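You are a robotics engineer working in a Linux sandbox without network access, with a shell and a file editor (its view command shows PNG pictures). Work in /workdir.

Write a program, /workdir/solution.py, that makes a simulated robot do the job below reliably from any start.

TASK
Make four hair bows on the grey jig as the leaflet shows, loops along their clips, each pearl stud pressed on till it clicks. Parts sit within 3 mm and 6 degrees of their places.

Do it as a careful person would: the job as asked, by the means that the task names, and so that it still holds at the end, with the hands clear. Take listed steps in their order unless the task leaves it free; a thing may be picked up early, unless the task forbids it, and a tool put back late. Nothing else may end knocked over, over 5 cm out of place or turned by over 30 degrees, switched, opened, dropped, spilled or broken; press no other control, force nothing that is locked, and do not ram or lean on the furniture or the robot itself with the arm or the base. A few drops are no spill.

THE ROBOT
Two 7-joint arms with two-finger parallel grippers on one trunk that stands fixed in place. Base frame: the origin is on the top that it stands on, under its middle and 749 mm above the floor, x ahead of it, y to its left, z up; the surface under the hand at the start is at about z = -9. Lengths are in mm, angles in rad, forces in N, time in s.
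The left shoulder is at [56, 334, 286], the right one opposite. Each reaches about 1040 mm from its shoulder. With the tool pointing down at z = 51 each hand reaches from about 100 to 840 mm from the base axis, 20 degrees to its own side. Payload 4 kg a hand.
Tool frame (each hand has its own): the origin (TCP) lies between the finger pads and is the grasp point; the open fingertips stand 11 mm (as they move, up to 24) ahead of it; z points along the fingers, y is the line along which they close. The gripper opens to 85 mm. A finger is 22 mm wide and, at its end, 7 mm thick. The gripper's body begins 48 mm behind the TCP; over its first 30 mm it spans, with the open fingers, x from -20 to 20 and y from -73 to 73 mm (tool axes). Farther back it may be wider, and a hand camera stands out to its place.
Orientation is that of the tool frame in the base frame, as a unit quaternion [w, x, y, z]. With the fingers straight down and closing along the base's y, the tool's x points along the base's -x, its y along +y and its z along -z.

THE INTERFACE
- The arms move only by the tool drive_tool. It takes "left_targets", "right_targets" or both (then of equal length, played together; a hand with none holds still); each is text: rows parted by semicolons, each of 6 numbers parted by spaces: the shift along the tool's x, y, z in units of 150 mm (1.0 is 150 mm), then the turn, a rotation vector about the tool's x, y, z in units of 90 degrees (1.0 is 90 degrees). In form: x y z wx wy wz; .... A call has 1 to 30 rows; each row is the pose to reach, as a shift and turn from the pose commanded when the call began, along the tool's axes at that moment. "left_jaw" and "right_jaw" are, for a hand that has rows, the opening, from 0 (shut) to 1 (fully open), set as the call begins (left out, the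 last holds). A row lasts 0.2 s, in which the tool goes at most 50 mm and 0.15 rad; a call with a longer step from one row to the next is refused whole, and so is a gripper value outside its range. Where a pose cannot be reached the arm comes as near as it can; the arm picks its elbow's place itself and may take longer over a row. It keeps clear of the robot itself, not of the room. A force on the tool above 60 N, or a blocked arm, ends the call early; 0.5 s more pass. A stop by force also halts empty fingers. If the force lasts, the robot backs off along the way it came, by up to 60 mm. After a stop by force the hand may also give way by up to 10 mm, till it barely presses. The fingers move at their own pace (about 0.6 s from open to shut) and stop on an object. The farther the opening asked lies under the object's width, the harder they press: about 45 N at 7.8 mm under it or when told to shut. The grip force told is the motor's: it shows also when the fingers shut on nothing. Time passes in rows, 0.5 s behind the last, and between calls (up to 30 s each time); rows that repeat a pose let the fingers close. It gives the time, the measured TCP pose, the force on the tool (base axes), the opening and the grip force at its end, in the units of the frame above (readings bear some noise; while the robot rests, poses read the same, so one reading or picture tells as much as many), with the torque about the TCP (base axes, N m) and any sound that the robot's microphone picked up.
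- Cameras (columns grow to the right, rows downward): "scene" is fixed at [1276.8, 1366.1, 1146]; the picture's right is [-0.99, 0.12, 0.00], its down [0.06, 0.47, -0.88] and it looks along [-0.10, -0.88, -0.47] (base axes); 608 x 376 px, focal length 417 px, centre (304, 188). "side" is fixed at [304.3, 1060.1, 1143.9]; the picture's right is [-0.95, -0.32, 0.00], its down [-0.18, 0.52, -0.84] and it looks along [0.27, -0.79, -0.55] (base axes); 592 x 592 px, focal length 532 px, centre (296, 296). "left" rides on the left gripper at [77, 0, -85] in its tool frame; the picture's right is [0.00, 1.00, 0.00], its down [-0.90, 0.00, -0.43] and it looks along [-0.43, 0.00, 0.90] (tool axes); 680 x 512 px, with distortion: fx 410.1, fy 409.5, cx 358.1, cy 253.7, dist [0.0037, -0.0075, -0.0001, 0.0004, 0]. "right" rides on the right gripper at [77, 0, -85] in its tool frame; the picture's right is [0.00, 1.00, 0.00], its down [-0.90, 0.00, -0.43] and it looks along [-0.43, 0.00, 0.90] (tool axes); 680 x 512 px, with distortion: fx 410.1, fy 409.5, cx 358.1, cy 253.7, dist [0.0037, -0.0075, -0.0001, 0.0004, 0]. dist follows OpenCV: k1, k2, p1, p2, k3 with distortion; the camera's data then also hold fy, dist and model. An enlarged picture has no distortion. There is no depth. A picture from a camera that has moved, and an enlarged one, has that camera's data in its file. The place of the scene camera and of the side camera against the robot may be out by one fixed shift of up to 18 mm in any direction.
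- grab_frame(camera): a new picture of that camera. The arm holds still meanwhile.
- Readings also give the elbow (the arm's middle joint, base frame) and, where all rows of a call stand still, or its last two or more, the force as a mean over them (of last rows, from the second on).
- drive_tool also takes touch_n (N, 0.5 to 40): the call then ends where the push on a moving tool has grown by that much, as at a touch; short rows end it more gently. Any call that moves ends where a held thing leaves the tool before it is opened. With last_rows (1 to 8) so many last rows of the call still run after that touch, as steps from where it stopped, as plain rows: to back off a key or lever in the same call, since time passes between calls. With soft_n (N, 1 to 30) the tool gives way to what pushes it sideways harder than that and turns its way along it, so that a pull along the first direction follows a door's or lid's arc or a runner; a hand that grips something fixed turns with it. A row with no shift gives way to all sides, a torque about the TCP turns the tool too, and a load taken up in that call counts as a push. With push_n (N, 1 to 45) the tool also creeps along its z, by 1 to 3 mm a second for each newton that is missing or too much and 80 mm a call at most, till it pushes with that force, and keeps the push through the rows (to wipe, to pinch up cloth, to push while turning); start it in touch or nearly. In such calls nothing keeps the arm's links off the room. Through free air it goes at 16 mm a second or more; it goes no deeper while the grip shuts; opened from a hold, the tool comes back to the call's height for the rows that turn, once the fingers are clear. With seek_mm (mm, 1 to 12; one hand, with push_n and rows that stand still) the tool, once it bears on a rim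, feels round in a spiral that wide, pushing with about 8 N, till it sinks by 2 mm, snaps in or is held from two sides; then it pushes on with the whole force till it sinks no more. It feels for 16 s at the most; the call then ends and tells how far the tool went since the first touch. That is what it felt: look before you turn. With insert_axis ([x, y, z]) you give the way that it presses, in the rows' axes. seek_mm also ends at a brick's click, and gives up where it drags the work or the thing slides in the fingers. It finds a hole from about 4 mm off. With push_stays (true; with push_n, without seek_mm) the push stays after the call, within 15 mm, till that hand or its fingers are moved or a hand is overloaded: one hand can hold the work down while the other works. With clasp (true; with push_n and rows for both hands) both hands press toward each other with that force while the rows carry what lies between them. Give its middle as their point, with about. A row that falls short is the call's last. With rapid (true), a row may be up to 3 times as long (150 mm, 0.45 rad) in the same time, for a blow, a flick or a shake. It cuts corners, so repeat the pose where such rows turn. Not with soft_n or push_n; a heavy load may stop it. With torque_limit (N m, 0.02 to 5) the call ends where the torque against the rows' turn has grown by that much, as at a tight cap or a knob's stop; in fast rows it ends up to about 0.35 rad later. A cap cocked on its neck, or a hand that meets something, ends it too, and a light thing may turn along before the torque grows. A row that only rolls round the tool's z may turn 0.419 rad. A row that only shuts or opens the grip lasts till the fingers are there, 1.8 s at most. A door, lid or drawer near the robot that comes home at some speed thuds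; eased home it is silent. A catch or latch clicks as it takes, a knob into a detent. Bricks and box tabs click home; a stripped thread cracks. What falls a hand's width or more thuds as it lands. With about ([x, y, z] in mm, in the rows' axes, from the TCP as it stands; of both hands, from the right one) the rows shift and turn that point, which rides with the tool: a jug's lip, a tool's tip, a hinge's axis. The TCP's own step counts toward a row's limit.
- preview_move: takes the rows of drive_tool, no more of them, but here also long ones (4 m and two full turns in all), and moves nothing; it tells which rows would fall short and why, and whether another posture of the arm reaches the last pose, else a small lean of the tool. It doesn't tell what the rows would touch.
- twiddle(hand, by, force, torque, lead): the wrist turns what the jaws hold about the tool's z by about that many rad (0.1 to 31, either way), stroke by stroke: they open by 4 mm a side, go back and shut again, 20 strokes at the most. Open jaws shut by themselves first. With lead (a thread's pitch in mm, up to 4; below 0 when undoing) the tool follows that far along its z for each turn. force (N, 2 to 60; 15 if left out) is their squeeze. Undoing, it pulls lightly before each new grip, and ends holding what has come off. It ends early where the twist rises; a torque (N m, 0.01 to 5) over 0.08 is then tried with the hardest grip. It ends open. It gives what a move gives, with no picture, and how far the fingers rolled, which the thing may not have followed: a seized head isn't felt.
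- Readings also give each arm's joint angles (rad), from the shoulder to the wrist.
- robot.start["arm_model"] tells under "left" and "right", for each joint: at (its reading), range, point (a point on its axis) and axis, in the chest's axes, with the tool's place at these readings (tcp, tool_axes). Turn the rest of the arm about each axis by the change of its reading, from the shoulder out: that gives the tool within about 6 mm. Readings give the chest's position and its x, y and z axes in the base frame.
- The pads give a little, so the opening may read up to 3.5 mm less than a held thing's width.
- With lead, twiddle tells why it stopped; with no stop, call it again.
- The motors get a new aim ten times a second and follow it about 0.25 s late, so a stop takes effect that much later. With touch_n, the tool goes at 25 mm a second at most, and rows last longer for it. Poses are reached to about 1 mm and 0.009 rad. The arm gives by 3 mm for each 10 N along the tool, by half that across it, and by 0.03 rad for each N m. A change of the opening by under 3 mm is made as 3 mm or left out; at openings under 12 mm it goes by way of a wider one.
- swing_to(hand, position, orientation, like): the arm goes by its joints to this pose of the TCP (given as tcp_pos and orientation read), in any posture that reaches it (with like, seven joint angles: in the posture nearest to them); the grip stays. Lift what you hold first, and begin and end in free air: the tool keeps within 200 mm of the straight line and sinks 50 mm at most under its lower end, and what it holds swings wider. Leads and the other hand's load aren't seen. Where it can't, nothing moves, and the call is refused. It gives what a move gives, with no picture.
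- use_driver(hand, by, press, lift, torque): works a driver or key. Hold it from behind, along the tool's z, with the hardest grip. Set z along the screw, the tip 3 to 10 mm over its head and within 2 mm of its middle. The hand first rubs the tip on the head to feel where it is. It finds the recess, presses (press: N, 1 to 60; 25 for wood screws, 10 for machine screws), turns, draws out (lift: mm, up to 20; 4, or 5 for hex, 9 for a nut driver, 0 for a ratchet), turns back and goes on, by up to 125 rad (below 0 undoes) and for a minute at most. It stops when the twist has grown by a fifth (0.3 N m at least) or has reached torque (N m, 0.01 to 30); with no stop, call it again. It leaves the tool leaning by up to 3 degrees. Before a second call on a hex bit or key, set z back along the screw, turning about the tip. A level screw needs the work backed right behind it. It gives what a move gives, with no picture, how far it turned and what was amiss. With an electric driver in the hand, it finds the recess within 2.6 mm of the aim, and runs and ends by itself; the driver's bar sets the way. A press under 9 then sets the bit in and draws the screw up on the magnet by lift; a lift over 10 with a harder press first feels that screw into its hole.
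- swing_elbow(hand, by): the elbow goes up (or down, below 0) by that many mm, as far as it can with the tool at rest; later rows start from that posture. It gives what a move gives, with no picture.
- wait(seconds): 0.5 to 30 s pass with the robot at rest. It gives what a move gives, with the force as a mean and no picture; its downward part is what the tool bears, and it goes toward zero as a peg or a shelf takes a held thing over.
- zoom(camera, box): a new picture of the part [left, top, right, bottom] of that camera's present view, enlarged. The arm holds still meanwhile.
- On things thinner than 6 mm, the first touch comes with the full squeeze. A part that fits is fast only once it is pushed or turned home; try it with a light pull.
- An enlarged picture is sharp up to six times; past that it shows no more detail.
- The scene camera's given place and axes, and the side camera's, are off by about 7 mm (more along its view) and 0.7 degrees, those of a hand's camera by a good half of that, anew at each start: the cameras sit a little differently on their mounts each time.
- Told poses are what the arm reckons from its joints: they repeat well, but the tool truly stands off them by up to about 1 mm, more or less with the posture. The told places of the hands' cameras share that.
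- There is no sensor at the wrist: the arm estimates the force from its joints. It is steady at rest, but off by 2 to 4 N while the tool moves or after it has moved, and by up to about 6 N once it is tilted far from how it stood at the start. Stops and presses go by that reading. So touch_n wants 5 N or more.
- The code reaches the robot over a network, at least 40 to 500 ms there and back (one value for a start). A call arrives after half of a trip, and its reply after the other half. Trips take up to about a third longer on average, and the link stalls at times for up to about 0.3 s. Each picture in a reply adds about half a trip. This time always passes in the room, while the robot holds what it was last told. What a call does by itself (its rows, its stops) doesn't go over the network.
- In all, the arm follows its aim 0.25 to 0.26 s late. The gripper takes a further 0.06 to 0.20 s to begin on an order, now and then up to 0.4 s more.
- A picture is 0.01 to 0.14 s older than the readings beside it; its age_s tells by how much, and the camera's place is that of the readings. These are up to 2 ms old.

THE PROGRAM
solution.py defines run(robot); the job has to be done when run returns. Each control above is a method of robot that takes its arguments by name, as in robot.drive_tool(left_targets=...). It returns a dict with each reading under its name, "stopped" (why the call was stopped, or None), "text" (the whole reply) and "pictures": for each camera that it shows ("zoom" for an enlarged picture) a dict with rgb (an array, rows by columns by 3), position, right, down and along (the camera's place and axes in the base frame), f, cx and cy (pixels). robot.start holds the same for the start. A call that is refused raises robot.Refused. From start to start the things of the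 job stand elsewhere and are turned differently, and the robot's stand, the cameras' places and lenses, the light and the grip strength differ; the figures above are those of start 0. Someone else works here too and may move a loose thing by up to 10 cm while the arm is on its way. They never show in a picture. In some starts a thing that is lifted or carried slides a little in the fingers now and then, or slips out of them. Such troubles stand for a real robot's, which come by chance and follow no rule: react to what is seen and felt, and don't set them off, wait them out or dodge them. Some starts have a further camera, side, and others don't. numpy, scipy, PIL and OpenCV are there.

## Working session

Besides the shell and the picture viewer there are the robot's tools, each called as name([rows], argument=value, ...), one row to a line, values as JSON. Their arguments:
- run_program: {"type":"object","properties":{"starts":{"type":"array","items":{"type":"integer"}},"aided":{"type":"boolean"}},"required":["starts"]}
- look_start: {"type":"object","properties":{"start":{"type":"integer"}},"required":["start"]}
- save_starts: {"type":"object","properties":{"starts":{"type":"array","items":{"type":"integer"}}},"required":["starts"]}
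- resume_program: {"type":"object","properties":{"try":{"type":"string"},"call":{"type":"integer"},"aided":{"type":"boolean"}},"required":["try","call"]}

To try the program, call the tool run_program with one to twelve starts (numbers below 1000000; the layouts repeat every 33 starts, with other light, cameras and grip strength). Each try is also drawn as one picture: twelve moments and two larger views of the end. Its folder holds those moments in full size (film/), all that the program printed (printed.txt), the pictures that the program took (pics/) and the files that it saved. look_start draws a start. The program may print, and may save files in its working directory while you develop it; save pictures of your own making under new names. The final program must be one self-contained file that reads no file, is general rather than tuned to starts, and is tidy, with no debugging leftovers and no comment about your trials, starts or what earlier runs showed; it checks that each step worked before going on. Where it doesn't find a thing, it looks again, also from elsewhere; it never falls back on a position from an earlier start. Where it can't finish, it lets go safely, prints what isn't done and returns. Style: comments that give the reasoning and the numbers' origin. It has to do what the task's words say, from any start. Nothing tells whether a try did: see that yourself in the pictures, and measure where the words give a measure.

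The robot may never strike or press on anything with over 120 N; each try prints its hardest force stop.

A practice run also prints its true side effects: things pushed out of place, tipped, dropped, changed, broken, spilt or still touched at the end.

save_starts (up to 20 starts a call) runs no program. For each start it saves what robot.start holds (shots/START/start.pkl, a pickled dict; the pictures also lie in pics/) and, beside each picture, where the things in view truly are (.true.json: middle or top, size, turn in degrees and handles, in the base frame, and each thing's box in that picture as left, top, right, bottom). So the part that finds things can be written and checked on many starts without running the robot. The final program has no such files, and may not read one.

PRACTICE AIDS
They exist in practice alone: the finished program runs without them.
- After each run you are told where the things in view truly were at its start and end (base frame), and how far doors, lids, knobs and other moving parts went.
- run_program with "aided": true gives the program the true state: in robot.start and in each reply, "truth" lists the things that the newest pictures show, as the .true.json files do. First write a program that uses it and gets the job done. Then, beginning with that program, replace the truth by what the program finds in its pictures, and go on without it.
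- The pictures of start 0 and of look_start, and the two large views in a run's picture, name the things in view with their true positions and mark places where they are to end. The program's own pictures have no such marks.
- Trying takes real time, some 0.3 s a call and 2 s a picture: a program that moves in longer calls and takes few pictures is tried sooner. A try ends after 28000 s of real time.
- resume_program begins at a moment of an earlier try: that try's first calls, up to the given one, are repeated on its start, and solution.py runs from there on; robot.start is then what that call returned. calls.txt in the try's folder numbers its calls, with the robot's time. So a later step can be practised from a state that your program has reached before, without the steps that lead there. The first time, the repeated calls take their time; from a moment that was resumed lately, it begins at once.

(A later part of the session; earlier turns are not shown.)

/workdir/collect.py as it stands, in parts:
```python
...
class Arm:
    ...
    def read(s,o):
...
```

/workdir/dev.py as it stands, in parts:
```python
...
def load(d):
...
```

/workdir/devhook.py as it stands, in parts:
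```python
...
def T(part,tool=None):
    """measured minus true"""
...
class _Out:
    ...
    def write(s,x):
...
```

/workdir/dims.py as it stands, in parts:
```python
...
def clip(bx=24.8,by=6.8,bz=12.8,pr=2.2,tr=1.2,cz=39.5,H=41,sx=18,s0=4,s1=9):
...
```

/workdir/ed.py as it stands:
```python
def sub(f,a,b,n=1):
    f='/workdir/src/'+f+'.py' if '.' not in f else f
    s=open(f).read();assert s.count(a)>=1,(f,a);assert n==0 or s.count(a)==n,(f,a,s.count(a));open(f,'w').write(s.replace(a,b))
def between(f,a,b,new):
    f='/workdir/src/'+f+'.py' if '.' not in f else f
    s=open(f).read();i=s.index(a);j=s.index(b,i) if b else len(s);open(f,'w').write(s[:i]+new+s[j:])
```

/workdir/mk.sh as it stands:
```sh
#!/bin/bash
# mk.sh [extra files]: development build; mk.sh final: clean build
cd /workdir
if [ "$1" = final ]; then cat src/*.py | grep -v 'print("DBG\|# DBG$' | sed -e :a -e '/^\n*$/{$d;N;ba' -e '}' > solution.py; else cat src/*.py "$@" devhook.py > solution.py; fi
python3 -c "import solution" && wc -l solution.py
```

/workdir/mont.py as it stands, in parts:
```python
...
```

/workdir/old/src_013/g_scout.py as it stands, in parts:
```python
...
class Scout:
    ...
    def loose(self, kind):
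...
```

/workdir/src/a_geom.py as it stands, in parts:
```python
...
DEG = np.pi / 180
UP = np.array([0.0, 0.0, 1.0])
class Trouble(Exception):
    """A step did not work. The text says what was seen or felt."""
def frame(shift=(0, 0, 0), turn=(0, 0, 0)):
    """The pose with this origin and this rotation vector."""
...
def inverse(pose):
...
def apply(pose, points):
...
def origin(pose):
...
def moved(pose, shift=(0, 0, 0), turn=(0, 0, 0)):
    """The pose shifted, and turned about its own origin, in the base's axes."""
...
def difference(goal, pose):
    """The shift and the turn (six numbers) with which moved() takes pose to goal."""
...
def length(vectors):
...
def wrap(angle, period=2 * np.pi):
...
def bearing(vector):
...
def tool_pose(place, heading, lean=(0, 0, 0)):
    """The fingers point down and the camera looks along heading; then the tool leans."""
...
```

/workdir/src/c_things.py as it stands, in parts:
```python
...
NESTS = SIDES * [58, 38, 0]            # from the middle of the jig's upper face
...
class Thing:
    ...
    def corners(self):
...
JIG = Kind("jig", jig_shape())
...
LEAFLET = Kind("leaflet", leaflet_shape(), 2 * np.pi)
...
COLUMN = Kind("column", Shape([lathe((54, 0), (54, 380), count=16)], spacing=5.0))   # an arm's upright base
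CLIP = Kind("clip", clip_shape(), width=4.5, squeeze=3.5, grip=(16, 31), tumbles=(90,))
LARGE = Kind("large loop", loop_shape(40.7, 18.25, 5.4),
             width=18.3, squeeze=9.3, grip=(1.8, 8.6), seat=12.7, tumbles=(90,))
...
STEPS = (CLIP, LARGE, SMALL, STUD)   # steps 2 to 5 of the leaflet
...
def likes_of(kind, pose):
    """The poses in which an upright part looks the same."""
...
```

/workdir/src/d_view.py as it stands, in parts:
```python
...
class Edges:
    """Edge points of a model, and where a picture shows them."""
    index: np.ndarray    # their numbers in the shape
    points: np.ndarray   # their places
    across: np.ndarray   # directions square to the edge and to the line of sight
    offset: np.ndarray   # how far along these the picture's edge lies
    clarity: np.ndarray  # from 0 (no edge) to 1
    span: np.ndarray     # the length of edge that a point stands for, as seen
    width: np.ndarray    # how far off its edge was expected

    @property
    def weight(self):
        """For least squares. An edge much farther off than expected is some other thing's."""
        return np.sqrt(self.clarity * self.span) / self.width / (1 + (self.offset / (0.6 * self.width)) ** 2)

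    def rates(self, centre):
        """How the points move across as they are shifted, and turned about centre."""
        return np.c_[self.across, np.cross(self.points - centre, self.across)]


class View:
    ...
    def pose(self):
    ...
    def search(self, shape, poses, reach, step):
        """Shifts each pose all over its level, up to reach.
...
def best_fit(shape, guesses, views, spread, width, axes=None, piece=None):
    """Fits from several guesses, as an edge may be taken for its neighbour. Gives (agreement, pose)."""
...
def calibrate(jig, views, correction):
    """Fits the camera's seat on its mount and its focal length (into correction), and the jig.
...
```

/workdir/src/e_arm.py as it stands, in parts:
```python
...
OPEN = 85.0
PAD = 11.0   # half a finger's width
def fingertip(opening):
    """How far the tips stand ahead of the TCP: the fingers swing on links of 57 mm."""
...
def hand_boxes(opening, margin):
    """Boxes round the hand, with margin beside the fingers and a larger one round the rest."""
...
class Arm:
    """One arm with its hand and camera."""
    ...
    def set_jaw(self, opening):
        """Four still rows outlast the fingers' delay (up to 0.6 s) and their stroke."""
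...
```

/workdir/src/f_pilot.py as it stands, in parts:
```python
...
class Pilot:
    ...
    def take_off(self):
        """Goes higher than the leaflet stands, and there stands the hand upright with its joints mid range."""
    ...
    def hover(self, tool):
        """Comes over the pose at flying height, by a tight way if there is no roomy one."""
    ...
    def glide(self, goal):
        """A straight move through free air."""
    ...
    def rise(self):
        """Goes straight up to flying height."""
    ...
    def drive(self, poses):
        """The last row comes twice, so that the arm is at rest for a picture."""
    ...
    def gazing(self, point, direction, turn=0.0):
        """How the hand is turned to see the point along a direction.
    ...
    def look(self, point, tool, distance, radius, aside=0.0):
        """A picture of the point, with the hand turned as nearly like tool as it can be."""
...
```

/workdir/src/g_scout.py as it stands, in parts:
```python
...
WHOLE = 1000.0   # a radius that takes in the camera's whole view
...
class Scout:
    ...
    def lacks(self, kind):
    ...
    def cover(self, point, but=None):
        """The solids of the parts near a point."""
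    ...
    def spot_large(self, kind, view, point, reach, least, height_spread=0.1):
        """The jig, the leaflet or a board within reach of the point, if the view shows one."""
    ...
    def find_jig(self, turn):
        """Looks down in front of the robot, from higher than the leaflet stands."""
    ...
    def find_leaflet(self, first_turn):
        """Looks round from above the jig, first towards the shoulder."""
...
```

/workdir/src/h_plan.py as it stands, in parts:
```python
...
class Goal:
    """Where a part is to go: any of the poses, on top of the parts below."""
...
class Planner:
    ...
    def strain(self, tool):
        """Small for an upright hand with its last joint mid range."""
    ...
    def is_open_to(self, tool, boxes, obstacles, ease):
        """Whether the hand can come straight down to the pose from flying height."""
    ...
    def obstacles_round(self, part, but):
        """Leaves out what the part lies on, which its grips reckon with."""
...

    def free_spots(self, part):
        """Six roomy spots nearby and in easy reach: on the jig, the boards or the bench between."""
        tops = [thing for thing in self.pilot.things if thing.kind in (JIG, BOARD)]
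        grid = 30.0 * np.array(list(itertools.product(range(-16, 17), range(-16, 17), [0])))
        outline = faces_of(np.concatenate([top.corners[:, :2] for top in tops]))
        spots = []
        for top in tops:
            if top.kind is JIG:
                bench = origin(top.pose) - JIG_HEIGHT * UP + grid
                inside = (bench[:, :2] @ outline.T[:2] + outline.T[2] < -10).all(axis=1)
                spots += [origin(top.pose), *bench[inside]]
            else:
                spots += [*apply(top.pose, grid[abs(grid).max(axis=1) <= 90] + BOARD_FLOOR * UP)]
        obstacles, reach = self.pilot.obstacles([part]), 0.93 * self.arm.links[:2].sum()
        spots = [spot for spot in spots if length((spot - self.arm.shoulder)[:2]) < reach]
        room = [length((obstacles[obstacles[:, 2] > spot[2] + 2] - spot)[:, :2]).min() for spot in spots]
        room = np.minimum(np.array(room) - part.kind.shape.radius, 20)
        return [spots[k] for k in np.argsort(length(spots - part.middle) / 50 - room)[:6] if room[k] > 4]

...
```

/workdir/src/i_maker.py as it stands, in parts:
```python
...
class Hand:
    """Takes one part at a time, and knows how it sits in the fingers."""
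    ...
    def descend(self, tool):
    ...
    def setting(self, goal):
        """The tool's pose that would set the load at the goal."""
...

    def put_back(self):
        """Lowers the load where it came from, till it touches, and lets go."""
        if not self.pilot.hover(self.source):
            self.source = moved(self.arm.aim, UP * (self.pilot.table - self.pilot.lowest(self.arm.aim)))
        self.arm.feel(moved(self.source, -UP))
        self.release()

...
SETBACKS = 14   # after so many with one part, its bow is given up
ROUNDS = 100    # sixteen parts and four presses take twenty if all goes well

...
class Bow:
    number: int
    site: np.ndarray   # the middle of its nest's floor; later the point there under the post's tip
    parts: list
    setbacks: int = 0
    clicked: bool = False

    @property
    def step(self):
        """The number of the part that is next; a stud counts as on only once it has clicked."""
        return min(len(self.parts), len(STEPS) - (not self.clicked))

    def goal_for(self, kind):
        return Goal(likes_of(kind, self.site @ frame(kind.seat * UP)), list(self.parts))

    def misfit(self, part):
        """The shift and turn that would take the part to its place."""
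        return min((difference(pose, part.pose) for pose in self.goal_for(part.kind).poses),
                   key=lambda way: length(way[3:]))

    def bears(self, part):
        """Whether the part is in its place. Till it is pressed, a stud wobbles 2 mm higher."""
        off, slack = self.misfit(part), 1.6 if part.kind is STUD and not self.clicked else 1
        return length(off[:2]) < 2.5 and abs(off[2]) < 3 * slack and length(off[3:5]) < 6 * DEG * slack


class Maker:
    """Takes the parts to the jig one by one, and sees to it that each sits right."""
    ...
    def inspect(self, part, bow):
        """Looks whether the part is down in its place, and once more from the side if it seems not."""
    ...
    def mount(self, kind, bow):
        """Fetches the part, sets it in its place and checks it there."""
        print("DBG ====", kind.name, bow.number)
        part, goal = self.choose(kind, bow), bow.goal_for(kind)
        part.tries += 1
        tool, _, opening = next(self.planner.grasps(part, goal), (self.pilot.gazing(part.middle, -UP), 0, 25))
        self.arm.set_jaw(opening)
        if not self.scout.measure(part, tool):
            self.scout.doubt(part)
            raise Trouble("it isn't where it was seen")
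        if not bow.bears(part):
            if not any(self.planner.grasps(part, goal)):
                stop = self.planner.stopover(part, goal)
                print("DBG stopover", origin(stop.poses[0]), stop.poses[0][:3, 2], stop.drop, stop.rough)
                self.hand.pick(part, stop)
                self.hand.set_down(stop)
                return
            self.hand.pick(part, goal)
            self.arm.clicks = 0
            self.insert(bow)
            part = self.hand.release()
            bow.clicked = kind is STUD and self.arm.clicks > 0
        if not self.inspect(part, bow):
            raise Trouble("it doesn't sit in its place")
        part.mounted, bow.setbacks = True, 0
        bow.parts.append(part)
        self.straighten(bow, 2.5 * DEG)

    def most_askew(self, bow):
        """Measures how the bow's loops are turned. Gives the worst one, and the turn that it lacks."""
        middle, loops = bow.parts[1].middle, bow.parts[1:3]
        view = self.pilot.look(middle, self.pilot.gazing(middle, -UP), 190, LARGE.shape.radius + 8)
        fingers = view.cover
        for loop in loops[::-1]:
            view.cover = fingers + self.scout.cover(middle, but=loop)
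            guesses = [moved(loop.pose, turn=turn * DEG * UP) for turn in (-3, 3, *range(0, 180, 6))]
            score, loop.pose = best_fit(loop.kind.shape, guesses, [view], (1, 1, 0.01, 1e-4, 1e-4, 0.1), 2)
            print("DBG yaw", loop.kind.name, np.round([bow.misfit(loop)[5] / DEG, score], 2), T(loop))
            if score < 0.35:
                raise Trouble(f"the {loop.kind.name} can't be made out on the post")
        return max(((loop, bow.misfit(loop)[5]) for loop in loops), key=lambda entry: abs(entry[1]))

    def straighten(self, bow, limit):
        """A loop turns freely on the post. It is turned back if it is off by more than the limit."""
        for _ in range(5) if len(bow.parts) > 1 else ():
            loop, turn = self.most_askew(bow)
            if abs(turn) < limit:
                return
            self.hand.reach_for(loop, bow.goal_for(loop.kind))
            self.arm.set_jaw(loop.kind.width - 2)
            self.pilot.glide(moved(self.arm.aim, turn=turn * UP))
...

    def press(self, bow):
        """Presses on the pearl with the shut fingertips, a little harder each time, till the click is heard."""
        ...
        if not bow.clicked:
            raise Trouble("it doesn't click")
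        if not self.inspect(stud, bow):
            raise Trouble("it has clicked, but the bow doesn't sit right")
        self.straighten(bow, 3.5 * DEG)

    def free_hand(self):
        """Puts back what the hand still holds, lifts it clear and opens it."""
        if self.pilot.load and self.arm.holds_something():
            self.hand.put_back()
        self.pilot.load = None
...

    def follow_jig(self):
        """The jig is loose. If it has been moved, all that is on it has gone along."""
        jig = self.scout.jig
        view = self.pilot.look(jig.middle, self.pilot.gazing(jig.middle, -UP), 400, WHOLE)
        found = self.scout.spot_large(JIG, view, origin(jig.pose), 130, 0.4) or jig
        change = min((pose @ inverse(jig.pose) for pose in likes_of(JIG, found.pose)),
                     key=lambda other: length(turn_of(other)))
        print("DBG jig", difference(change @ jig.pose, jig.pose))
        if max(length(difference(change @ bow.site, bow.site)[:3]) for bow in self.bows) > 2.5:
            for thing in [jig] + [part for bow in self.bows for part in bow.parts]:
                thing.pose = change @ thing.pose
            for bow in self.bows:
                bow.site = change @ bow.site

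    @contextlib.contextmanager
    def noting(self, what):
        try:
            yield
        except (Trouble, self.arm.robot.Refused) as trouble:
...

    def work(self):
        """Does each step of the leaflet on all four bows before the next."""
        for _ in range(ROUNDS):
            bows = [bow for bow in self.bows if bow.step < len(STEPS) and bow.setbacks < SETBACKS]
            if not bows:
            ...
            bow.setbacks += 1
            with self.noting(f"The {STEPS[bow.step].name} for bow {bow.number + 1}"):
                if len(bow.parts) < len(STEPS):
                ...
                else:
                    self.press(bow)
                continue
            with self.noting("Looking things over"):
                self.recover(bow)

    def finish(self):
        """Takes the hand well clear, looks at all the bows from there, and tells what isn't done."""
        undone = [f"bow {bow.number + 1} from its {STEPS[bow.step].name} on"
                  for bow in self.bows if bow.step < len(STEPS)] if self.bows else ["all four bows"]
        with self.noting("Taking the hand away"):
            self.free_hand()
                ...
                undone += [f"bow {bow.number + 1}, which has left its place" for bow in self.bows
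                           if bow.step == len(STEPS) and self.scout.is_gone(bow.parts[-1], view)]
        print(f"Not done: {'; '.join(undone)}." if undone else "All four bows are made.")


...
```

```bash
cd /workdir && cp -r src old/src_022 && cat > e10.py <<'E'
from ed import *
sub('h_plan','''    def free_spots(self, part):''','''    def sweeps(self, loop, turn):
        """The ways on which the fingers, astride the end of a wing, can turn a loop on its post."""
        end, half_width, _ = loop.kind.shape.corners.max(axis=0)
        boxes, obstacles = hand_boxes(2 * half_width + 9, 1), self.obstacles_round(loop, [loop])
        # The pads reach 8 mm along the wing and a little below its middle, clear of the other loop.
        place = (end + PAD - 8, 0, 3.5 + fingertip(2 * half_width))
        turns = np.linspace(0, turn, int(abs(turn) / 0.06) + 2)
        ways = [[moved(wing, turn=angle * UP) @ tool_pose(place, heading) for angle in turns]
                for wing in likes_of(loop.kind, loop.pose) for heading in (0, np.pi)]
        return sorted((way for way in ways if all(self.is_open_to(tool, boxes, obstacles, 0.22) for tool in way)),
                      key=lambda way: self.strain(way[-1]))

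    def free_spots(self, part):''')
sub('i_maker','''    def put_back(self):''','''    def turn(self, loop, turn):
        """Leads a wing round between loose fingers, and centres it by closing them just to its width.

        That puts no load on the post, which could set the other loop turning.
        """
        way = next((way for way in self.planner.sweeps(loop, turn) if self.pilot.hover(way[0])), None)
        if way is None:
            raise Trouble(f"the fingers can't get at the {loop.kind.name}'s wings")
        width = np.ptp(loop.kind.shape.corners[:, 1])
        self.arm.set_jaw(width + 9)
        self.descend(way[0])
        self.pilot.drive(way)
        self.arm.set_jaw(width)
        print("DBG turned", round(turn / DEG, 1), self.arm.opening, width, self.arm.robot.last["right_grasp_force"], origin(inverse(way[-1]) @ self.arm.pose))
        self.arm.set_jaw(width + 9)
        self.pilot.rise()

    def put_back(self):''')
between('i_maker','    def straighten(self, bow, limit):','    def press(','''    def straighten(self, bow):
        """A loop turns freely on the post. The task allows 6 degrees; it is brought well within that."""
        for limit in (2.5, 2.5, 2.5, 3, 3.5, 4.5):
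            loop, turn = self.most_askew(bow)
            if abs(turn) < limit * DEG:
                return
            for other in self.bows:   # the fingers come near them, so they are looked at again
                other.checked = False
            self.hand.turn(loop, turn)
        raise Trouble("the loops don't stay along the clip")

''')
sub('i_maker','''        self.straighten(bow, 2.5 * DEG)
''','''        if kind is not CLIP:
            self.straighten(bow)
''')
sub('i_maker','''        self.straighten(bow, 3.5 * DEG)
''','')
sub('i_maker','''    clicked: bool = False
''','''    clicked: bool = False
    checked: bool = False   # whether it was seen whole and straight after the last touch
''')
sub('i_maker','''    def goal_for(self, kind):''','''    @property
    def task(self):
        what = STEPS[self.step].name if self.step < len(STEPS) else "last check"
        return f"{what} for bow {self.number + 1}"

    def goal_for(self, kind):''')
sub('i_maker','if bow.step < len(STEPS) and bow.setbacks < SETBACKS]','if not bow.checked and bow.setbacks < SETBACKS]')
sub('i_maker','''self.noting(f"The {STEPS[bow.step].name} for bow {bow.number + 1}"):''','''self.noting(f"The {bow.task}"):''')
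sub('i_maker','''                else:
                    self.press(bow)
''','''                elif not bow.clicked:
                    self.press(bow)
                else:
                    self.check(bow)
''')
sub('i_maker','''            raise Trouble("it doesn't click")
        if not self.inspect(stud, bow):
            raise Trouble("it has clicked, but the bow doesn't sit right")
''','''            raise Trouble("it doesn't click")

    def check(self, bow):
        """A finished bow has its stud right down, at its place, and its loops along the clip."""
        if not self.inspect(bow.parts[-1], bow):
            raise Trouble("the stud has clicked, but the bow doesn't sit right")
        self.straighten(bow)
        bow.checked, bow.setbacks = True, 0
''')
sub('i_maker','''        undone = [f"bow {bow.number + 1} from its {STEPS[bow.step].name} on"
                  for bow in self.bows if bow.step < len(STEPS)] if self.bows else ["all four bows"]
''','''        undone = [f"all from the {bow.task} on" for bow in self.bows if not bow.checked]
''')
sub('i_maker','''if bow.step == len(STEPS) and self.scout.is_gone''','''if bow.checked and self.scout.is_gone''')
sub('i_maker','''        print(f"Not done: {'; '.join(undone)}." if undone else "All four bows are made.")''','''        if undone or not self.bows:
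            print(f"Not done: {'; '.join(undone) or 'all four bows'}.")
        else:
            print("All four bows are made.")''')
sub('i_maker','ROUNDS = 100    # sixteen parts and four presses take twenty if all goes well','ROUNDS = 110    # sixteen parts, four presses and four checks take 24 if all goes well')
E
python3 e10.py && cat > x3.py <<'E'

LIMIT=3000
def run(robot):
    m=Maker(Arm(robot,"right"));sc=m.scout
    m.pilot.things.append(Thing(COLUMN,frame((56,334,0))))
    sc.survey=lambda *a:0
    m.pilot.take_off();sc.find_jig(0);sc.find_leaflet(0);sc.calibrate(0)
    level = frame(origin(sc.jig.pose), bearing(sc.jig.pose[:, 0]) * UP)
    m.bows=[Bow(n,level@frame(nest),[]) for n,nest in enumerate(NESTS)]
    for b in m.bows:
        b.parts=[Thing(k,b.site@frame(k.seat*UP),mounted=True) for k in STEPS];b.clicked=True;m.pilot.things+=b.parts
    m.work()
    rng=np.random.default_rng(1)
    for r in range(2):
        for b in m.bows:
            for l in b.parts[1:3]:
                with m.noting('skew'): m.hand.turn(l,rng.uniform(-1,1)*(15,90)[r]*DEG)
            b.checked=False
        print('DBG ==== round')
        m.work()
    m.finish()
E
./mk.sh x3.py; tail -2 runs/022_start85/calls.txt; cat inj.py | head -40
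```

```text
2002 solution.py
893 975.8 s drive_tool
894 975.9 s zoom
# ---- dev only: lets parts fall and sets loops askew, to try the recovery ----
_insert=Maker.insert;_line_up=Hand.line_up;_S={}
def _rng(self):
    if 'r' not in _S:
        _S['r']=np.random.default_rng(int(abs(self.scout.jig.pose[0,3])*1000));_S['n']=0;_S['drops']={4*k+int(_S['r'].integers(4))+k for k in range(4)}
    return _S['r']
def insert(self,bow):
    r=_rng(self);_S['n']+=1
    if _S['n']-1 in _S['drops']:
        tool=self.hand.setting(bow.goal_for(self.pilot.load.kind))
        if self.pilot.fly(moved(tool,r.uniform(0,150)*unit((origin(self.arm.pose)-origin(tool))*(1,1,0)))):
            self.arm.set_jaw(45);raise Trouble('test drop: the held thing left the tool')
    _S['askew']=self.pilot.load.kind in LOOPS and r.random()<.25
    _insert(self,bow)
    if _S['askew']: print('DBG askew');self.pilot.glide(moved(self.arm.aim,turn=r.choice([-20,-7,7,20])*DEG*UP))
Maker.insert=insert
LIMIT=3500
```

resume_program(try="022_start85", call=894, aided=true)

```text
start 85: the program crashed; ended at 976 s after 0 calls; force stops 0; side effects: none; picture: runs/023_start85/film.png
truly, at the start (base frame, mm): bow jig middle [419.0, 72.0, 4.0], turned -144.0 degrees; bow clip middle [466.0, -294.0, 1.0], turned -66.0 degrees; large ribbon loop middle [567.0, -106.0, 7.0], turned 130.0 degrees; small ribbon loop middle [261.0, 178.0, 7.0], turned 136.0 degrees; bow clip middle [606.0, -231.0, 22.0], turned 134.0 degrees; large ribbon loop middle [609.0, -66.0, 7.0], turned 132.0 degrees; small ribbon loop middle [217.0, 140.0, 7.0], turned 133.0 degrees; bow clip middle [661.0, -198.0, 22.0], turned 48.0 degrees; large ribbon loop middle [483.0, -186.0, 7.0], turned 134.0 degrees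; small ribbon loop middle [362.0, 242.0, 7.0], turned -45.0 degrees; bow clip middle [690.0, -151.0, 22.0], turned 130.0 degrees; large ribbon loop middle [525.0, -146.0, 7.0], turned 136.0 degrees; small ribbon loop middle [305.0, 216.0, 7.0], turned 127.0 degrees; pearl stud middle [146.0, 191.0, 9.0], turned 23.0 degrees; pearl stud middle [138.0, 235.0, 9.0], turned -151.0 degrees; pearl stud middle [243.0, 267.0, 9.0], turned -103.0 degrees
truly, at the end (base frame, mm): bow jig middle [419.0, 72.0, 4.0], turned -144.0 degrees; bow clip middle [351.0, 68.0, 30.0], turned 36.0 degrees; large ribbon loop middle [443.0, 137.0, 27.0], turned -144.0 degrees; small ribbon loop middle [444.0, 136.0, 38.0], turned 36.0 degrees; bow clip middle [396.0, 7.0, 30.0], turned -144.0 degrees; large ribbon loop middle [351.0, 69.0, 27.0], turned -143.0 degrees; small ribbon loop middle [350.0, 68.0, 38.0], turned 39.0 degrees; bow clip middle [488.0, 75.0, 30.0], turned 36.0 degrees; large ribbon loop middle [488.0, 75.0, 27.0], turned 178.0 degrees; small ribbon loop middle [488.0, 75.0, 38.0], turned -144.0 degrees; bow clip middle [444.0, 137.0, 30.0], turned -144.0 degrees; large ribbon loop middle [396.0, 7.0, 27.0], turned -141.0 degrees; small ribbon loop middle [395.0, 6.0, 38.0], turned 36.0 degrees; pearl stud middle [396.0, 7.0, 51.0], turned 27.0 degrees; pearl stud middle [351.0, 68.0, 51.0], turned -54.0 degrees; pearl stud middle [488.0, 75.0, 51.0], turned -127.0 degrees

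Traceback (most recent call last):
  File "solution.py", line 1999, in run
    try:_run(r)
        ~~~~^^^
  File "solution.py", line 1925, in run
    m=Maker(Arm(robot,"right"));sc=m.scout
            ~~~^^^^^^^^^^^^^^^
  File "solution.py", line 708, in __init__
    picture = robot.start["pictures"][side]
              ~~~~~~~~~~~~~~~~~~~~~~~^^^^^^
KeyError: 'right'
```

```bash
cd /workdir && sed -i 's|^    m=Maker(Arm(robot,"right"));sc=m.scout|    robot.start=dict(robot.start,pictures=robot.grab_frame(camera="right")["pictures"])\n&|' x3.py && ./mk.sh x3.py
```

```text
2003 solution.py
```

resume_program(try="022_start85", call=894, aided=true)

```text
start 85: the program crashed; ended at 995 s after 18 calls; force stops 0; side effects: none; picture: runs/024_start85/film.png
truly, at the start (base frame, mm): bow jig middle [419.0, 72.0, 4.0], turned -144.0 degrees; bow clip middle [466.0, -294.0, 1.0], turned -66.0 degrees; large ribbon loop middle [567.0, -106.0, 7.0], turned 130.0 degrees; small ribbon loop middle [261.0, 178.0, 7.0], turned 136.0 degrees; bow clip middle [606.0, -231.0, 22.0], turned 134.0 degrees; large ribbon loop middle [609.0, -66.0, 7.0], turned 132.0 degrees; small ribbon loop middle [217.0, 140.0, 7.0], turned 133.0 degrees; bow clip middle [661.0, -198.0, 22.0], turned 48.0 degrees; large ribbon loop middle [483.0, -186.0, 7.0], turned 134.0 degrees; small ribbon loop middle [362.0, 242.0, 7.0], turned -45.0 degrees; bow clip middle [690.0, -151.0, 22.0], turned 130.0 degrees; large ribbon loop middle [525.0, -146.0, 7.0], turned 136.0 degrees; small ribbon loop middle [305.0, 216.0, 7.0], turned 127.0 degrees; pearl stud middle [146.0, 191.0, 9.0], turned 23.0 degrees; pearl stud middle [138.0, 235.0, 9.0], turned -151.0 degrees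; pearl stud middle [243.0, 267.0, 9.0], turned -103.0 degrees
truly, at the end (base frame, mm): bow jig middle [419.0, 72.0, 4.0], turned -144.0 degrees; large ribbon loop middle [443.0, 137.0, 27.0], turned -144.0 degrees; small ribbon loop middle [444.0, 136.0, 38.0], turned 36.0 degrees; large ribbon loop middle [351.0, 69.0, 27.0], turned -143.0 degrees; small ribbon loop middle [350.0, 68.0, 38.0], turned 39.0 degrees; bow clip middle [488.0, 75.0, 30.0], turned 36.0 degrees; large ribbon loop middle [488.0, 75.0, 27.0], turned 178.0 degrees; small ribbon loop middle [488.0, 75.0, 38.0], turned -144.0 degrees; bow clip middle [444.0, 137.0, 30.0], turned -144.0 degrees; large ribbon loop middle [396.0, 7.0, 27.0], turned -141.0 degrees; small ribbon loop middle [395.0, 6.0, 38.0], turned 36.0 degrees; pearl stud middle [396.0, 7.0, 51.0], turned 27.0 degrees; pearl stud middle [351.0, 68.0, 51.0], turned -54.0 degrees; pearl stud middle [488.0, 75.0, 51.0], turned -127.0 degrees; pearl stud middle [444.0, 137.0, 51.0], turned -171.0 degrees; bow leaflet middle [238.0, -189.0, 126.0], turned 132.0 degrees

Traceback (most recent call last):
  File "solution.py", line 2000, in run
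    try:_run(r)
        ~~~~^^^
  File "solution.py", line 1929, in run
    m.pilot.take_off();sc.find_jig(0);sc.find_leaflet(0);sc.calibrate(0)
                       ~~~~~~~~~~~^^^
  File "solution.py", line 1046, in find_jig
    raise Trouble("the jig is nowhere in sight")
<run_path>.Trouble: the jig is nowhere in sight
```

```bash
cd /workdir && grep "spot" runs/024_start85/log.txt; grep -h -A1 "spot jig" runs/020_start40/log.txt | tail -5 | cut -c1-120; python3 - <<'E'
from dev import *
tr,L=load('runs/022_start85')
J=[f for f in L[9]['fits'] if f[0]=='JIG'][-1][1];P=max([f for l in L[2:] for f in l['fits'] if f[0]=='PRINT'],key=lambda f:f[2])[1]
s=open('x3.py').read().replace("m.pilot.take_off();sc.find_jig(0);sc.find_leaflet(0);sc.calibrate(0)",
 f"sc.jig=Thing(JIG,np.array({J.tolist()}));sc.leaflet=Thing(LEAFLET,np.array({P.tolist()}));m.pilot.things+=[sc.jig,sc.leaflet];m.arm.correction=np.array({L[-1]['corr'].tolist()});m.pilot.table=sc.jig.pose[2,3]-16")
open('x3.py','w').write(s)
E
./mk.sh x3.py
```

```text
 981.1 #0 spot jig 0.24 [420.81  76.83  13.8 ]
 983.9 #1 spot jig 0.0 0.0
 987.5 #2 spot jig 0.21 [423.35  70.98  11.76]
 990.8 #3 spot jig 0.47 [421.7   74.83   9.91]
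 995.1 #4 spot jig 0.0 0.0
1568.0 #433 spot jig 0.46 [436.69 -60.43   7.85]
1568.0 #433 jig [-0.1   0.11 -0.06 -0.    0.   -0.  ]
--
1628.1 #455 spot jig 0.46 [436.48 -60.45   7.88]
1628.1 #455 jig [-0.3   0.08 -0.03 -0.    0.   -0.  ]
2003 solution.py
```

resume_program(try="022_start85", call=894, aided=true)

```text
start 85: the program ran to its end; ended at 2449 s after 994 calls; force stops 0; side effects: none; picture: runs/025_start85/film.png
truly, at the start (base frame, mm): bow jig middle [419.0, 72.0, 4.0], turned -144.0 degrees; bow clip middle [466.0, -294.0, 1.0], turned -66.0 degrees; large ribbon loop middle [567.0, -106.0, 7.0], turned 130.0 degrees; small ribbon loop middle [261.0, 178.0, 7.0], turned 136.0 degrees; bow clip middle [606.0, -231.0, 22.0], turned 134.0 degrees; large ribbon loop middle [609.0, -66.0, 7.0], turned 132.0 degrees; small ribbon loop middle [217.0, 140.0, 7.0], turned 133.0 degrees; bow clip middle [661.0, -198.0, 22.0], turned 48.0 degrees; large ribbon loop middle [483.0, -186.0, 7.0], turned 134.0 degrees; small ribbon loop middle [362.0, 242.0, 7.0], turned -45.0 degrees; bow clip middle [690.0, -151.0, 22.0], turned 130.0 degrees; large ribbon loop middle [525.0, -146.0, 7.0], turned 136.0 degrees; small ribbon loop middle [305.0, 216.0, 7.0], turned 127.0 degrees; pearl stud middle [146.0, 191.0, 9.0], turned 23.0 degrees; pearl stud middle [138.0, 235.0, 9.0], turned -151.0 degrees; pearl stud middle [243.0, 267.0, 9.0], turned -103.0 degrees
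truly, at the end (base frame, mm): bow jig middle [419.0, 71.0, 4.0], turned -143.0 degrees; bow clip middle [349.0, 66.0, 30.0], turned 37.0 degrees; large ribbon loop middle [441.0, 136.0, 27.0], turned -146.0 degrees; small ribbon loop middle [441.0, 136.0, 38.0], turned -142.0 degrees; bow clip middle [395.0, 5.0, 30.0], turned -143.0 degrees; large ribbon loop middle [349.0, 65.0, 27.0], turned -145.0 degrees; small ribbon loop middle [349.0, 65.0, 38.0], turned 37.0 degrees; bow clip middle [488.0, 75.0, 30.0], turned 37.0 degrees; large ribbon loop middle [488.0, 74.0, 27.0], turned -144.0 degrees; small ribbon loop middle [488.0, 74.0, 38.0], turned -144.0 degrees; bow clip middle [442.0, 136.0, 30.0], turned -142.0 degrees; large ribbon loop middle [395.0, 4.0, 27.0], turned -144.0 degrees; small ribbon loop middle [395.0, 5.0, 38.0], turned 36.0 degrees; pearl stud middle [395.0, 5.0, 51.0], turned 28.0 degrees; pearl stud middle [349.0, 66.0, 51.0], turned -54.0 degrees; pearl stud middle [488.0, 75.0, 51.0], turned -126.0 degrees
The last check for bow 2: the loops don't stay along the clip
The last check for bow 2: the loops don't stay along the clip
The last check for bow 1: the loops don't stay along the clip
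The last check for bow 1: the loops don't stay along the clip
All four bows are made.
```

```bash
cd /workdir && cat > yw.py <<'E'
import re,sys
o=''
for l in open(f'runs/{sys.argv[1]}/log.txt'):
    m=re.search(r'#(\d+) yaw (\w+) loop \[ *(-?[\d.]+)',l)
    if m: o+='%s%.1f '%(m[2][0],float(m[3]))+(f'#{m[1]} ' if m[2]=='large' else '')
    elif ' turned ' in l:
        w=l.split('turned')[1].replace('[',' ').replace(']',' ').split();o+='T%s(%s,f%s,y%s)\n'%(w[0],w[1],w[3],w[5])
    elif ' measure ' in l: o+='M '
    elif re.search(r'#\d+ (The|skew|====|!! dr)',l): o+=l[:110].rstrip()+'\n'
print(o)
E
python3 yw.py 025_start85 | head -70
```

```text
M s0.6 l-0.0 #2 M s0.9 l38.3 #5 T38.3(36.4,f0.1,y-0.49)
s-35.7 l0.8 #6 T-35.7(25.2,f0.0,y-0.04)
s-3.1 l15.6 #7 T15.6(36.4,f0.0,y0.39)
s-14.9 l3.4 #8 T-14.9(25.2,f0.1,y-0.34)
s-2.2 l10.1 #9 T10.1(36.4,f0.1,y0.23)
s-9.4 l2.3 #10 T-9.4(25.2,f0.1,y-0.07)
1105.9 #10 The last check for bow 2: the loops don't stay along the clip
M s-1.3 l8.4 #17 T8.4(36.4,f0.0,y0.83)
s-6.9 l2.0 #18 T-6.9(25.2,f0.1,y-0.11)
s-0.7 l6.9 #19 T6.9(36.4,f0.1,y0.33)
s-4.8 l2.4 #20 T-4.8(25.2,f0.0,y0.6)
s-0.8 l5.6 #21 T5.6(36.4,f0.1,y0.56)
s-3.6 l2.5 #22 M s0.6 l-0.0 #25 M s0.3 l-2.2 #28 M s-2.4 l-0.4 #31 T0.4(36.4,f0.1,y0.4)
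T13.5(25.2,f0.1,y0.15)
T-10.7(36.4,f0.1,y-0.15)
T13.5(25.2,f0.0,y-0.42)
T-5.6(36.4,f0.1,y0.12)
T-2.3(25.2,f0.0,y-0.09)
T9.8(36.4,f0.1,y-0.06)
T-2.7(25.2,f0.0,y0.49)
1340.5 #31 ==== round
M s-9.3 l-7.4 #34 T-9.3(25.2,f0.2,y-0.01)
s-2.0 l-2.5 #35 M s-16.4 l-2.0 #38 T-16.4(25.2,f0.1,y0.18)
s-0.7 l9.4 #39 T9.4(36.4,f0.1,y0.28)
s-7.2 l2.4 #40 T-7.2(25.2,f0.0,y-0.08)
s-1.7 l6.5 #41 T6.5(36.4,f0.0,y-0.34)
s-6.1 l1.7 #42 T-6.1(25.2,f0.1,y0.24)
s0.5 l5.7 #43 T5.7(36.4,f0.1,y-0.09)
1479.1 #43 The last check for bow 2: the loops don't stay along the clip
M s-3.8 l1.1 #49 T-3.8(25.6,f0.0,y-0.33)
s-0.2 l3.9 #50 T3.9(36.4,f0.1,y0.47)
s-2.2 l1.9 #51 M s-2.0 l-2.5 #54 M s4.3 l2.4 #57 T4.3(25.6,f0.0,y-0.1)
s1.5 l-0.2 #58 M s-2.0 l-2.5 #61 M s-2.2 l1.9 #64 M s0.7 l-1.7 #67 T8.9(36.4,f0.0,y0.02)
T-85.0(25.6,f0.1,y0.07)
T45.6(37.7,f0.0,y0.57)
T6.9(26.0,f1.9,y-1.83)
T-30.6(36.8,f0.1,y0.49)
T51.9(25.2,f1.8,y1.29)
T-35.4(36.8,f0.7,y-1.41)
T-8.4(25.6,f1.3,y1.43)
1719.8 #67 ==== round
M s-71.7 l60.1 #70 T-71.7(25.6,f0.0,y-0.21)
s-1.0 l77.9 #71 T77.9(36.4,f0.1,y0.39)
s-73.0 l3.5 #72 T-73.0(25.6,f0.2,y-0.45)
s-4.5 l23.8 #73 T23.8(36.4,f0.1,y0.05)
s-23.9 l3.3 #74 T-23.9(25.6,f0.0,y0.27)
s-3.6 l14.0 #75 T14.0(36.4,f0.1,y-0.36)
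1854.8 #75 The last check for bow 1: the loops don't stay along the clip
M s-13.4 l2.3 #82 T-13.4(24.8,f0.5,y-0.22)
s-3.2 l8.3 #83 T8.3(36.8,f0.1,y0.22)
s-8.4 l2.7 #84 T-8.4(24.8,f0.4,y0.1)
s-1.1 l8.0 #85 T7.9(36.8,f0.0,y0.38)
s-5.8 l2.4 #86 T-5.8(24.8,f0.0,y0.13)
s-0.8 l7.3 #87 T7.3(36.8,f0.0,y0.11)
1978.8 #87 The last check for bow 1: the loops don't stay along the clip
M s-5.5 l1.9 #93 T-5.5(25.2,f0.0,y-0.08)
s-1.3 l6.0 #94 T6.0(36.4,f0.1,y0.06)
s-5.2 l1.6 #95 T-5.2(25.2,f0.0,y-0.11)
s-0.6 l5.5 #96 T5.5(36.4,f0.0,y-0.03)
s-4.1 l1.6 #97 T-4.1(25.2,f0.1,y-0.14)
s-1.3 l4.2 #98 M s-10.2 l-7.4 #101 T-10.2(25.2,f0.1,y-0.03)
s0.0 l0.1 #102 M s-1.3 l4.2 #105 T4.2(36.4,f0.0,y-0.54)
s-4.7 l0.3 #106 T-4.7(25.2,f0.0,y0.26)
s1.0 l5.6 #107 T5.6(36.4,f0.1,y0.22)
s-2.1 l2.3 #108 M s0.0 l0.2 #111 M s-36.1 l-37.1 #114 2200.1 #114 The last check for bow 3: the hand touched something on its way down
M s-36.1 l-37.1 #120 T-37.1(36.4,f0.0,y0.4)
s0.7 l0.8 #121 M s-2.1 l2.3 #124 M s0.0 l0.1 #127 M s30.8 l29.0 #130 T30.8(25.2,f0.1,y0.3)
s1.1 l15.1 #131 T15.1(36.4,f0.1,y-0.16)
s-13.0 l0.0 #132 T-13.0(25.2,f0.1,y-0.12)
s-4.8 l5.5 #133 T5.5(36.4,f0.1,y0.21)
```

```bash
cd /workdir && cat > e11.py <<'E'
from ed import *
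import textwrap
h=open('src/h_plan.py').read();m=open('src/i_maker.py').read()
dev=textwrap.dedent(h[h.index('    def sweeps('):h.index('    def free_spots(')])+textwrap.dedent(m[m.index('    def turn(self, loop'):m.index('    def put_back(')])
open('skew.py','w').write('\n'+dev.replace('DBG turned','DBG skewed')+'Planner.sweeps=sweeps;Hand.turn=turn\ndel turn\n')
between('h_plan','    def sweeps(','    def free_spots(','')
between('i_maker','    def turn(self, loop','    def put_back(','''    def align(self, parts, turns):
        """Closes the fingers into the waists of a bow's loops, which lines them up, and turns both.

        turns tells what each loop lacks. One turned alone would drag the other along.
        """
        arm, pilot, large = self.arm, self.pilot, parts[1]
        half = wrap(turns[-1] - turns[0], np.pi) / 2
        midway = moved(large.pose, turn=-half * UP)
        points = np.concatenate([apply(inverse(midway) @ loop.pose, loop.kind.shape.surface)
                                 for loop in parts[1:3]])
        wide = min(np.ptp(points[abs(points[:, 0]) < PAD + 2, 1]) + 7, OPEN)
        grip = tool_pose((LARGE.grip[0] + fingertip(wide)) * UP, 0)
        tool = self.planner.setting(large, inverse(grip), wide - 9, Goal(likes_of(LARGE, midway), parts))
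        if tool is None or not pilot.hover(tool):
            raise Trouble("the hand can't come over the loops")
        arm.set_jaw(wide)
        self.descend(tool)
        try:
            # The fingertips advance as they close, so the hand rises step by step.
            for opening in np.arange(LARGE.width - 2, wide - 5, 9)[::-1]:
                pilot.glide(moved(tool, UP * (fingertip(opening) - fingertip(wide))))
                arm.set_jaw(opening)
            pilot.glide(moved(arm.aim, turn=wrap(turns[0] + half, np.pi) * UP))
            print("DBG turned", round(wide), arm.opening, 0, arm.robot.last["right_grasp_force"], arm.force)
        finally:
            arm.set_jaw(LARGE.width + 9)
        pilot.rise()

''')
between('i_maker','    def most_askew(self, bow):','    def press(','''    def measure_turns(self, bow):
        """Looks straight down on the bow. Gives the turn that each of its loops lacks."""
        middle, loops = bow.parts[1].middle, bow.parts[1:3]
        view = self.pilot.look(middle, self.pilot.gazing(middle, -UP), 190, LARGE.shape.radius + 8)
        fingers = view.cover
        for loop in loops[::-1]:
            view.cover = fingers + self.scout.cover(middle, but=loop)
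            guesses = [moved(loop.pose, turn=turn * DEG * UP) for turn in (-3, 3, *range(0, 180, 6))]
            score, loop.pose = best_fit(loop.kind.shape, guesses, [view], (1, 1, 0.01, 1e-4, 1e-4, 0.1), 2)
            print("DBG yaw", loop.kind.name, np.round([bow.misfit(loop)[5] / DEG, score], 2), T(loop))
            if score < 0.35:
                raise Trouble(f"the {loop.kind.name} can't be made out on the post")
        return [bow.misfit(loop)[5] for loop in loops]

    def straighten(self, bow):
        """Loops turn freely on the post. The task allows 6 degrees; they are brought well within that."""
        for limit in (2.5, 2.5, 3.5, 4.5):
            turns = self.measure_turns(bow)
            if np.abs(turns).max() < limit * DEG:
                return
            for other in self.bows:   # the fingers come near them, so they are looked at again
                other.checked = False
            self.hand.align(bow.parts, turns)
        raise Trouble("the loops don't stay along the clip")

''')
between('i_maker','    def follow_jig(self):','    @contextlib.contextmanager','''    def follow_jig(self):
        """The jig is loose. If it has been moved, all that is on it has gone along."""
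        jig = self.scout.jig
        view = self.pilot.look(jig.middle, self.pilot.gazing(jig.middle, -UP), 400, WHOLE)
        view.cover += self.scout.cover(jig.middle)
        found = self.scout.spot_large(JIG, view, origin(jig.pose), 130, 0.35)
        if not found:
            raise Trouble("the jig can't be made out")
        jig.pose = max(likes_of(JIG, found.pose), key=lambda pose: pose[:, 0] @ jig.pose[:, 0])
        for bow in self.bows:
            nest = jig.pose @ frame(NESTS[bow.number])
            print("DBG jig", difference(nest, bow.site))
            if length(origin(nest) - origin(bow.site)) > 2:   # more than the clip's play
                for part in bow.parts:
                    part.pose = nest @ inverse(bow.site) @ part.pose
                bow.site = nest

''')
E
python3 e11.py && sed -i 's/^    m.finish()/    m.follow_jig();m.finish()/; s/for r in range(2)/for r in range(3)/; s/(15,90)\[r\]/(20,90,90)[r]/' x3.py && ./mk.sh skew.py x3.py
```

```text
2037 solution.py
```

resume_program(try="022_start85", call=894, aided=true)

```text
start 85: the program crashed; ended at 3001 s after 1636 calls; force stops 1, the hardest at 60 N; side effects: none; picture: runs/026_start85/film.png
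truly, at the start (base frame, mm): bow jig middle [419.0, 72.0, 4.0], turned -144.0 degrees; bow clip middle [466.0, -294.0, 1.0], turned -66.0 degrees; large ribbon loop middle [567.0, -106.0, 7.0], turned 130.0 degrees; small ribbon loop middle [261.0, 178.0, 7.0], turned 136.0 degrees; bow clip middle [606.0, -231.0, 22.0], turned 134.0 degrees; large ribbon loop middle [609.0, -66.0, 7.0], turned 132.0 degrees; small ribbon loop middle [217.0, 140.0, 7.0], turned 133.0 degrees; bow clip middle [661.0, -198.0, 22.0], turned 48.0 degrees; large ribbon loop middle [483.0, -186.0, 7.0], turned 134.0 degrees; small ribbon loop middle [362.0, 242.0, 7.0], turned -45.0 degrees; bow clip middle [690.0, -151.0, 22.0], turned 130.0 degrees; large ribbon loop middle [525.0, -146.0, 7.0], turned 136.0 degrees; small ribbon loop middle [305.0, 216.0, 7.0], turned 127.0 degrees; pearl stud middle [146.0, 191.0, 9.0], turned 23.0 degrees; pearl stud middle [138.0, 235.0, 9.0], turned -151.0 degrees; pearl stud middle [243.0, 267.0, 9.0], turned -103.0 degrees
truly, at the end (base frame, mm): bow jig middle [416.0, 69.0, 4.0], turned -142.0 degrees; bow clip middle [346.0, 63.0, 30.0], turned 38.0 degrees; large ribbon loop middle [429.0, 131.0, 32.0], turned -176.0 degrees; small ribbon loop middle [429.0, 132.0, 43.0], turned 4.0 degrees; bow clip middle [393.0, 3.0, 30.0], turned -144.0 degrees; large ribbon loop middle [346.0, 62.0, 27.0], turned -113.0 degrees; small ribbon loop middle [347.0, 62.0, 38.0], turned 118.0 degrees; bow clip middle [494.0, 34.0, 22.0], turned -40.0 degrees; large ribbon loop middle [496.0, 36.0, 22.0], turned 140.0 degrees; small ribbon loop middle [489.0, 28.0, 21.0], turned 140.0 degrees; bow clip middle [430.0, 131.0, 35.0], turned -81.0 degrees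; large ribbon loop middle [393.0, 4.0, 27.0], turned -142.0 degrees; small ribbon loop middle [393.0, 3.0, 38.0], turned 37.0 degrees; pearl stud middle [393.0, 3.0, 51.0], turned 23.0 degrees; pearl stud middle [346.0, 63.0, 51.0], turned -51.0 degrees; pearl stud middle [481.0, 18.0, 22.0], turned 140.0 degrees
The last check for bow 1: stopped in row 3 (right hand): the held thing left the tool; the commanded
The last check for bow 1: the stud has clicked, but the bow doesn't sit right
The last check for bow 1: the stud has clicked, but the bow doesn't sit right
The last check for bow 1: the hand touched something on its way down
dev limit
```

```bash
cd /workdir && python3 yw.py 026_start85 | grep -v skewed | head -40; grep -n "force" runs/026_start85/log.txt | cut -c1-220 | head
```

```text
M s0.6 l-0.0 #2 M s0.8 l38.3 #5 T42(17.2,f10.1,y1.4)
1146.5 #15 ==== round
M s-13.2 l-7.8 #18 1165.8 #18 !! drive_tool stopped in row 4 (right hand): the held thing left the tool; the commanded pose is no
1167.2 #18 !! drive_tool stopped in row 3 (right hand): the held thing left the tool; the commanded pose is no
1168.6 #18 The last check for bow 1: stopped in row 3 (right hand): the held thing left the tool; the commande
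M s-0.1 l-0.1 #25 M s-14.8 l-0.1 #28 T32(17.2,f2.4,y-0.5)
s-0.4 l0.1 #29 M s-0.1 l-0.1 #32 M s5.2 l2.7 #35 T28(17.2,f5.9,y0.1)
s1.0 l-0.2 #36 M s-0.1 l-0.1 #39 M s-0.4 l0.0 #42 M s2.0 l-3.4 #45 T29(16.8,f4.6,y-1.4)
1454.9 #55 ==== round
M M 1467.5 #59 The last check for bow 1: the stud has clicked, but the bow doesn't sit right
M M 1490.5 #66 The last check for bow 1: the stud has clicked, but the bow doesn't sit right
M s-76.1 l64.0 #73 1532.3 #73 !! drive_tool stopped in row 1 (right hand): the force on the tool passed its limit at 60 N (the re
T43(18.3,f14.9,y-0.7)
s3.6 l2.7 #74 1556.5 #74 The last check for bow 1: the hand touched something on its way down
M M 1583.4 #84 The last check for bow 1: the stud has clicked, but the bow doesn't sit right
M M 1639.1 #97 The last check for bow 2: the stud has clicked, but the bow doesn't sit right
M M 1689.7 #110 The last check for bow 2: the stud has clicked, but the bow doesn't sit right
M M 1741.7 #123 The last check for bow 2: the stud has clicked, but the bow doesn't sit right
M M 1789.8 #135 The last check for bow 2: the stud has clicked, but the bow doesn't sit right
M s-28.1 1809.5 #142 The last check for bow 3: the small loop can't be made out on the post
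M s-27.8 l-31.9 #148 1838.8 #148 !! drive_tool stopped in row 4 (right hand): the held thing left the tool; the commanded pose is n
T28(16.8,f3.7,y-1.2)
s-0.1 l-0.2 #149 M s25.1 1853.2 #152 The last check for bow 4: the small loop can't be made out on the post
M s25.3 1871.0 #158 The last check for bow 4: the small loop can't be made out on the post
M s32.4 1891.7 #165 The last check for bow 4: the small loop can't be made out on the post
M M 1920.0 #173 The last check for bow 4: the stud has clicked, but the bow doesn't sit right
M M 1945.9 #181 The last check for bow 1: the stud has clicked, but the bow doesn't sit right
M M 1971.4 #189 The last check for bow 1: the stud has clicked, but the bow doesn't sit right
M M 2000.2 #198 The last check for bow 1: the stud has clicked, but the bow doesn't sit right
M M 2026.2 #206 The last check for bow 1: the stud has clicked, but the bow doesn't sit right
M M 2076.8 #220 The last check for bow 2: the stud has clicked, but the bow doesn't sit right
M M 2127.6 #232 The last check for bow 2: the stud has clicked, but the bow doesn't sit right
M M 2176.3 #244 The last check for bow 2: the stud has clicked, but the bow doesn't sit right
M M 2225.3 #256 The last check for bow 2: the stud has clicked, but the bow doesn't sit right
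M s33.3 2245.2 #263 The last check for bow 4: the small loop can't be made out on the post
M s29.3 l25.1 #270 2284.9 #270 !! drive_tool stopped in row 4 (right hand): the held thing left the tool; the commanded pose is n
2286.7 #270 !! drive_tool stopped in row 6 (right hand): the held thing left the tool; the commanded pose is n
2288.5 #270 The last check for bow 4: stopped in row 6 (right hand): the held thing left the tool; the command
M s-0.2 l-0.3 #278 M s1.3 l1.9 #281 M M 2336.2 #285 The last check for bow 1: the stud has clicked, but the bow doesn't sit right
M M 2362.0 #293 The last check for bow 1: the stud has clicked, but the bow doesn't sit right
122:1532.3 #73 !! drive_tool stopped in row 1 (right hand): the force on the tool passed its limit at 60 N (the readings are from after the stop); the commanded pose is now the measured one
```

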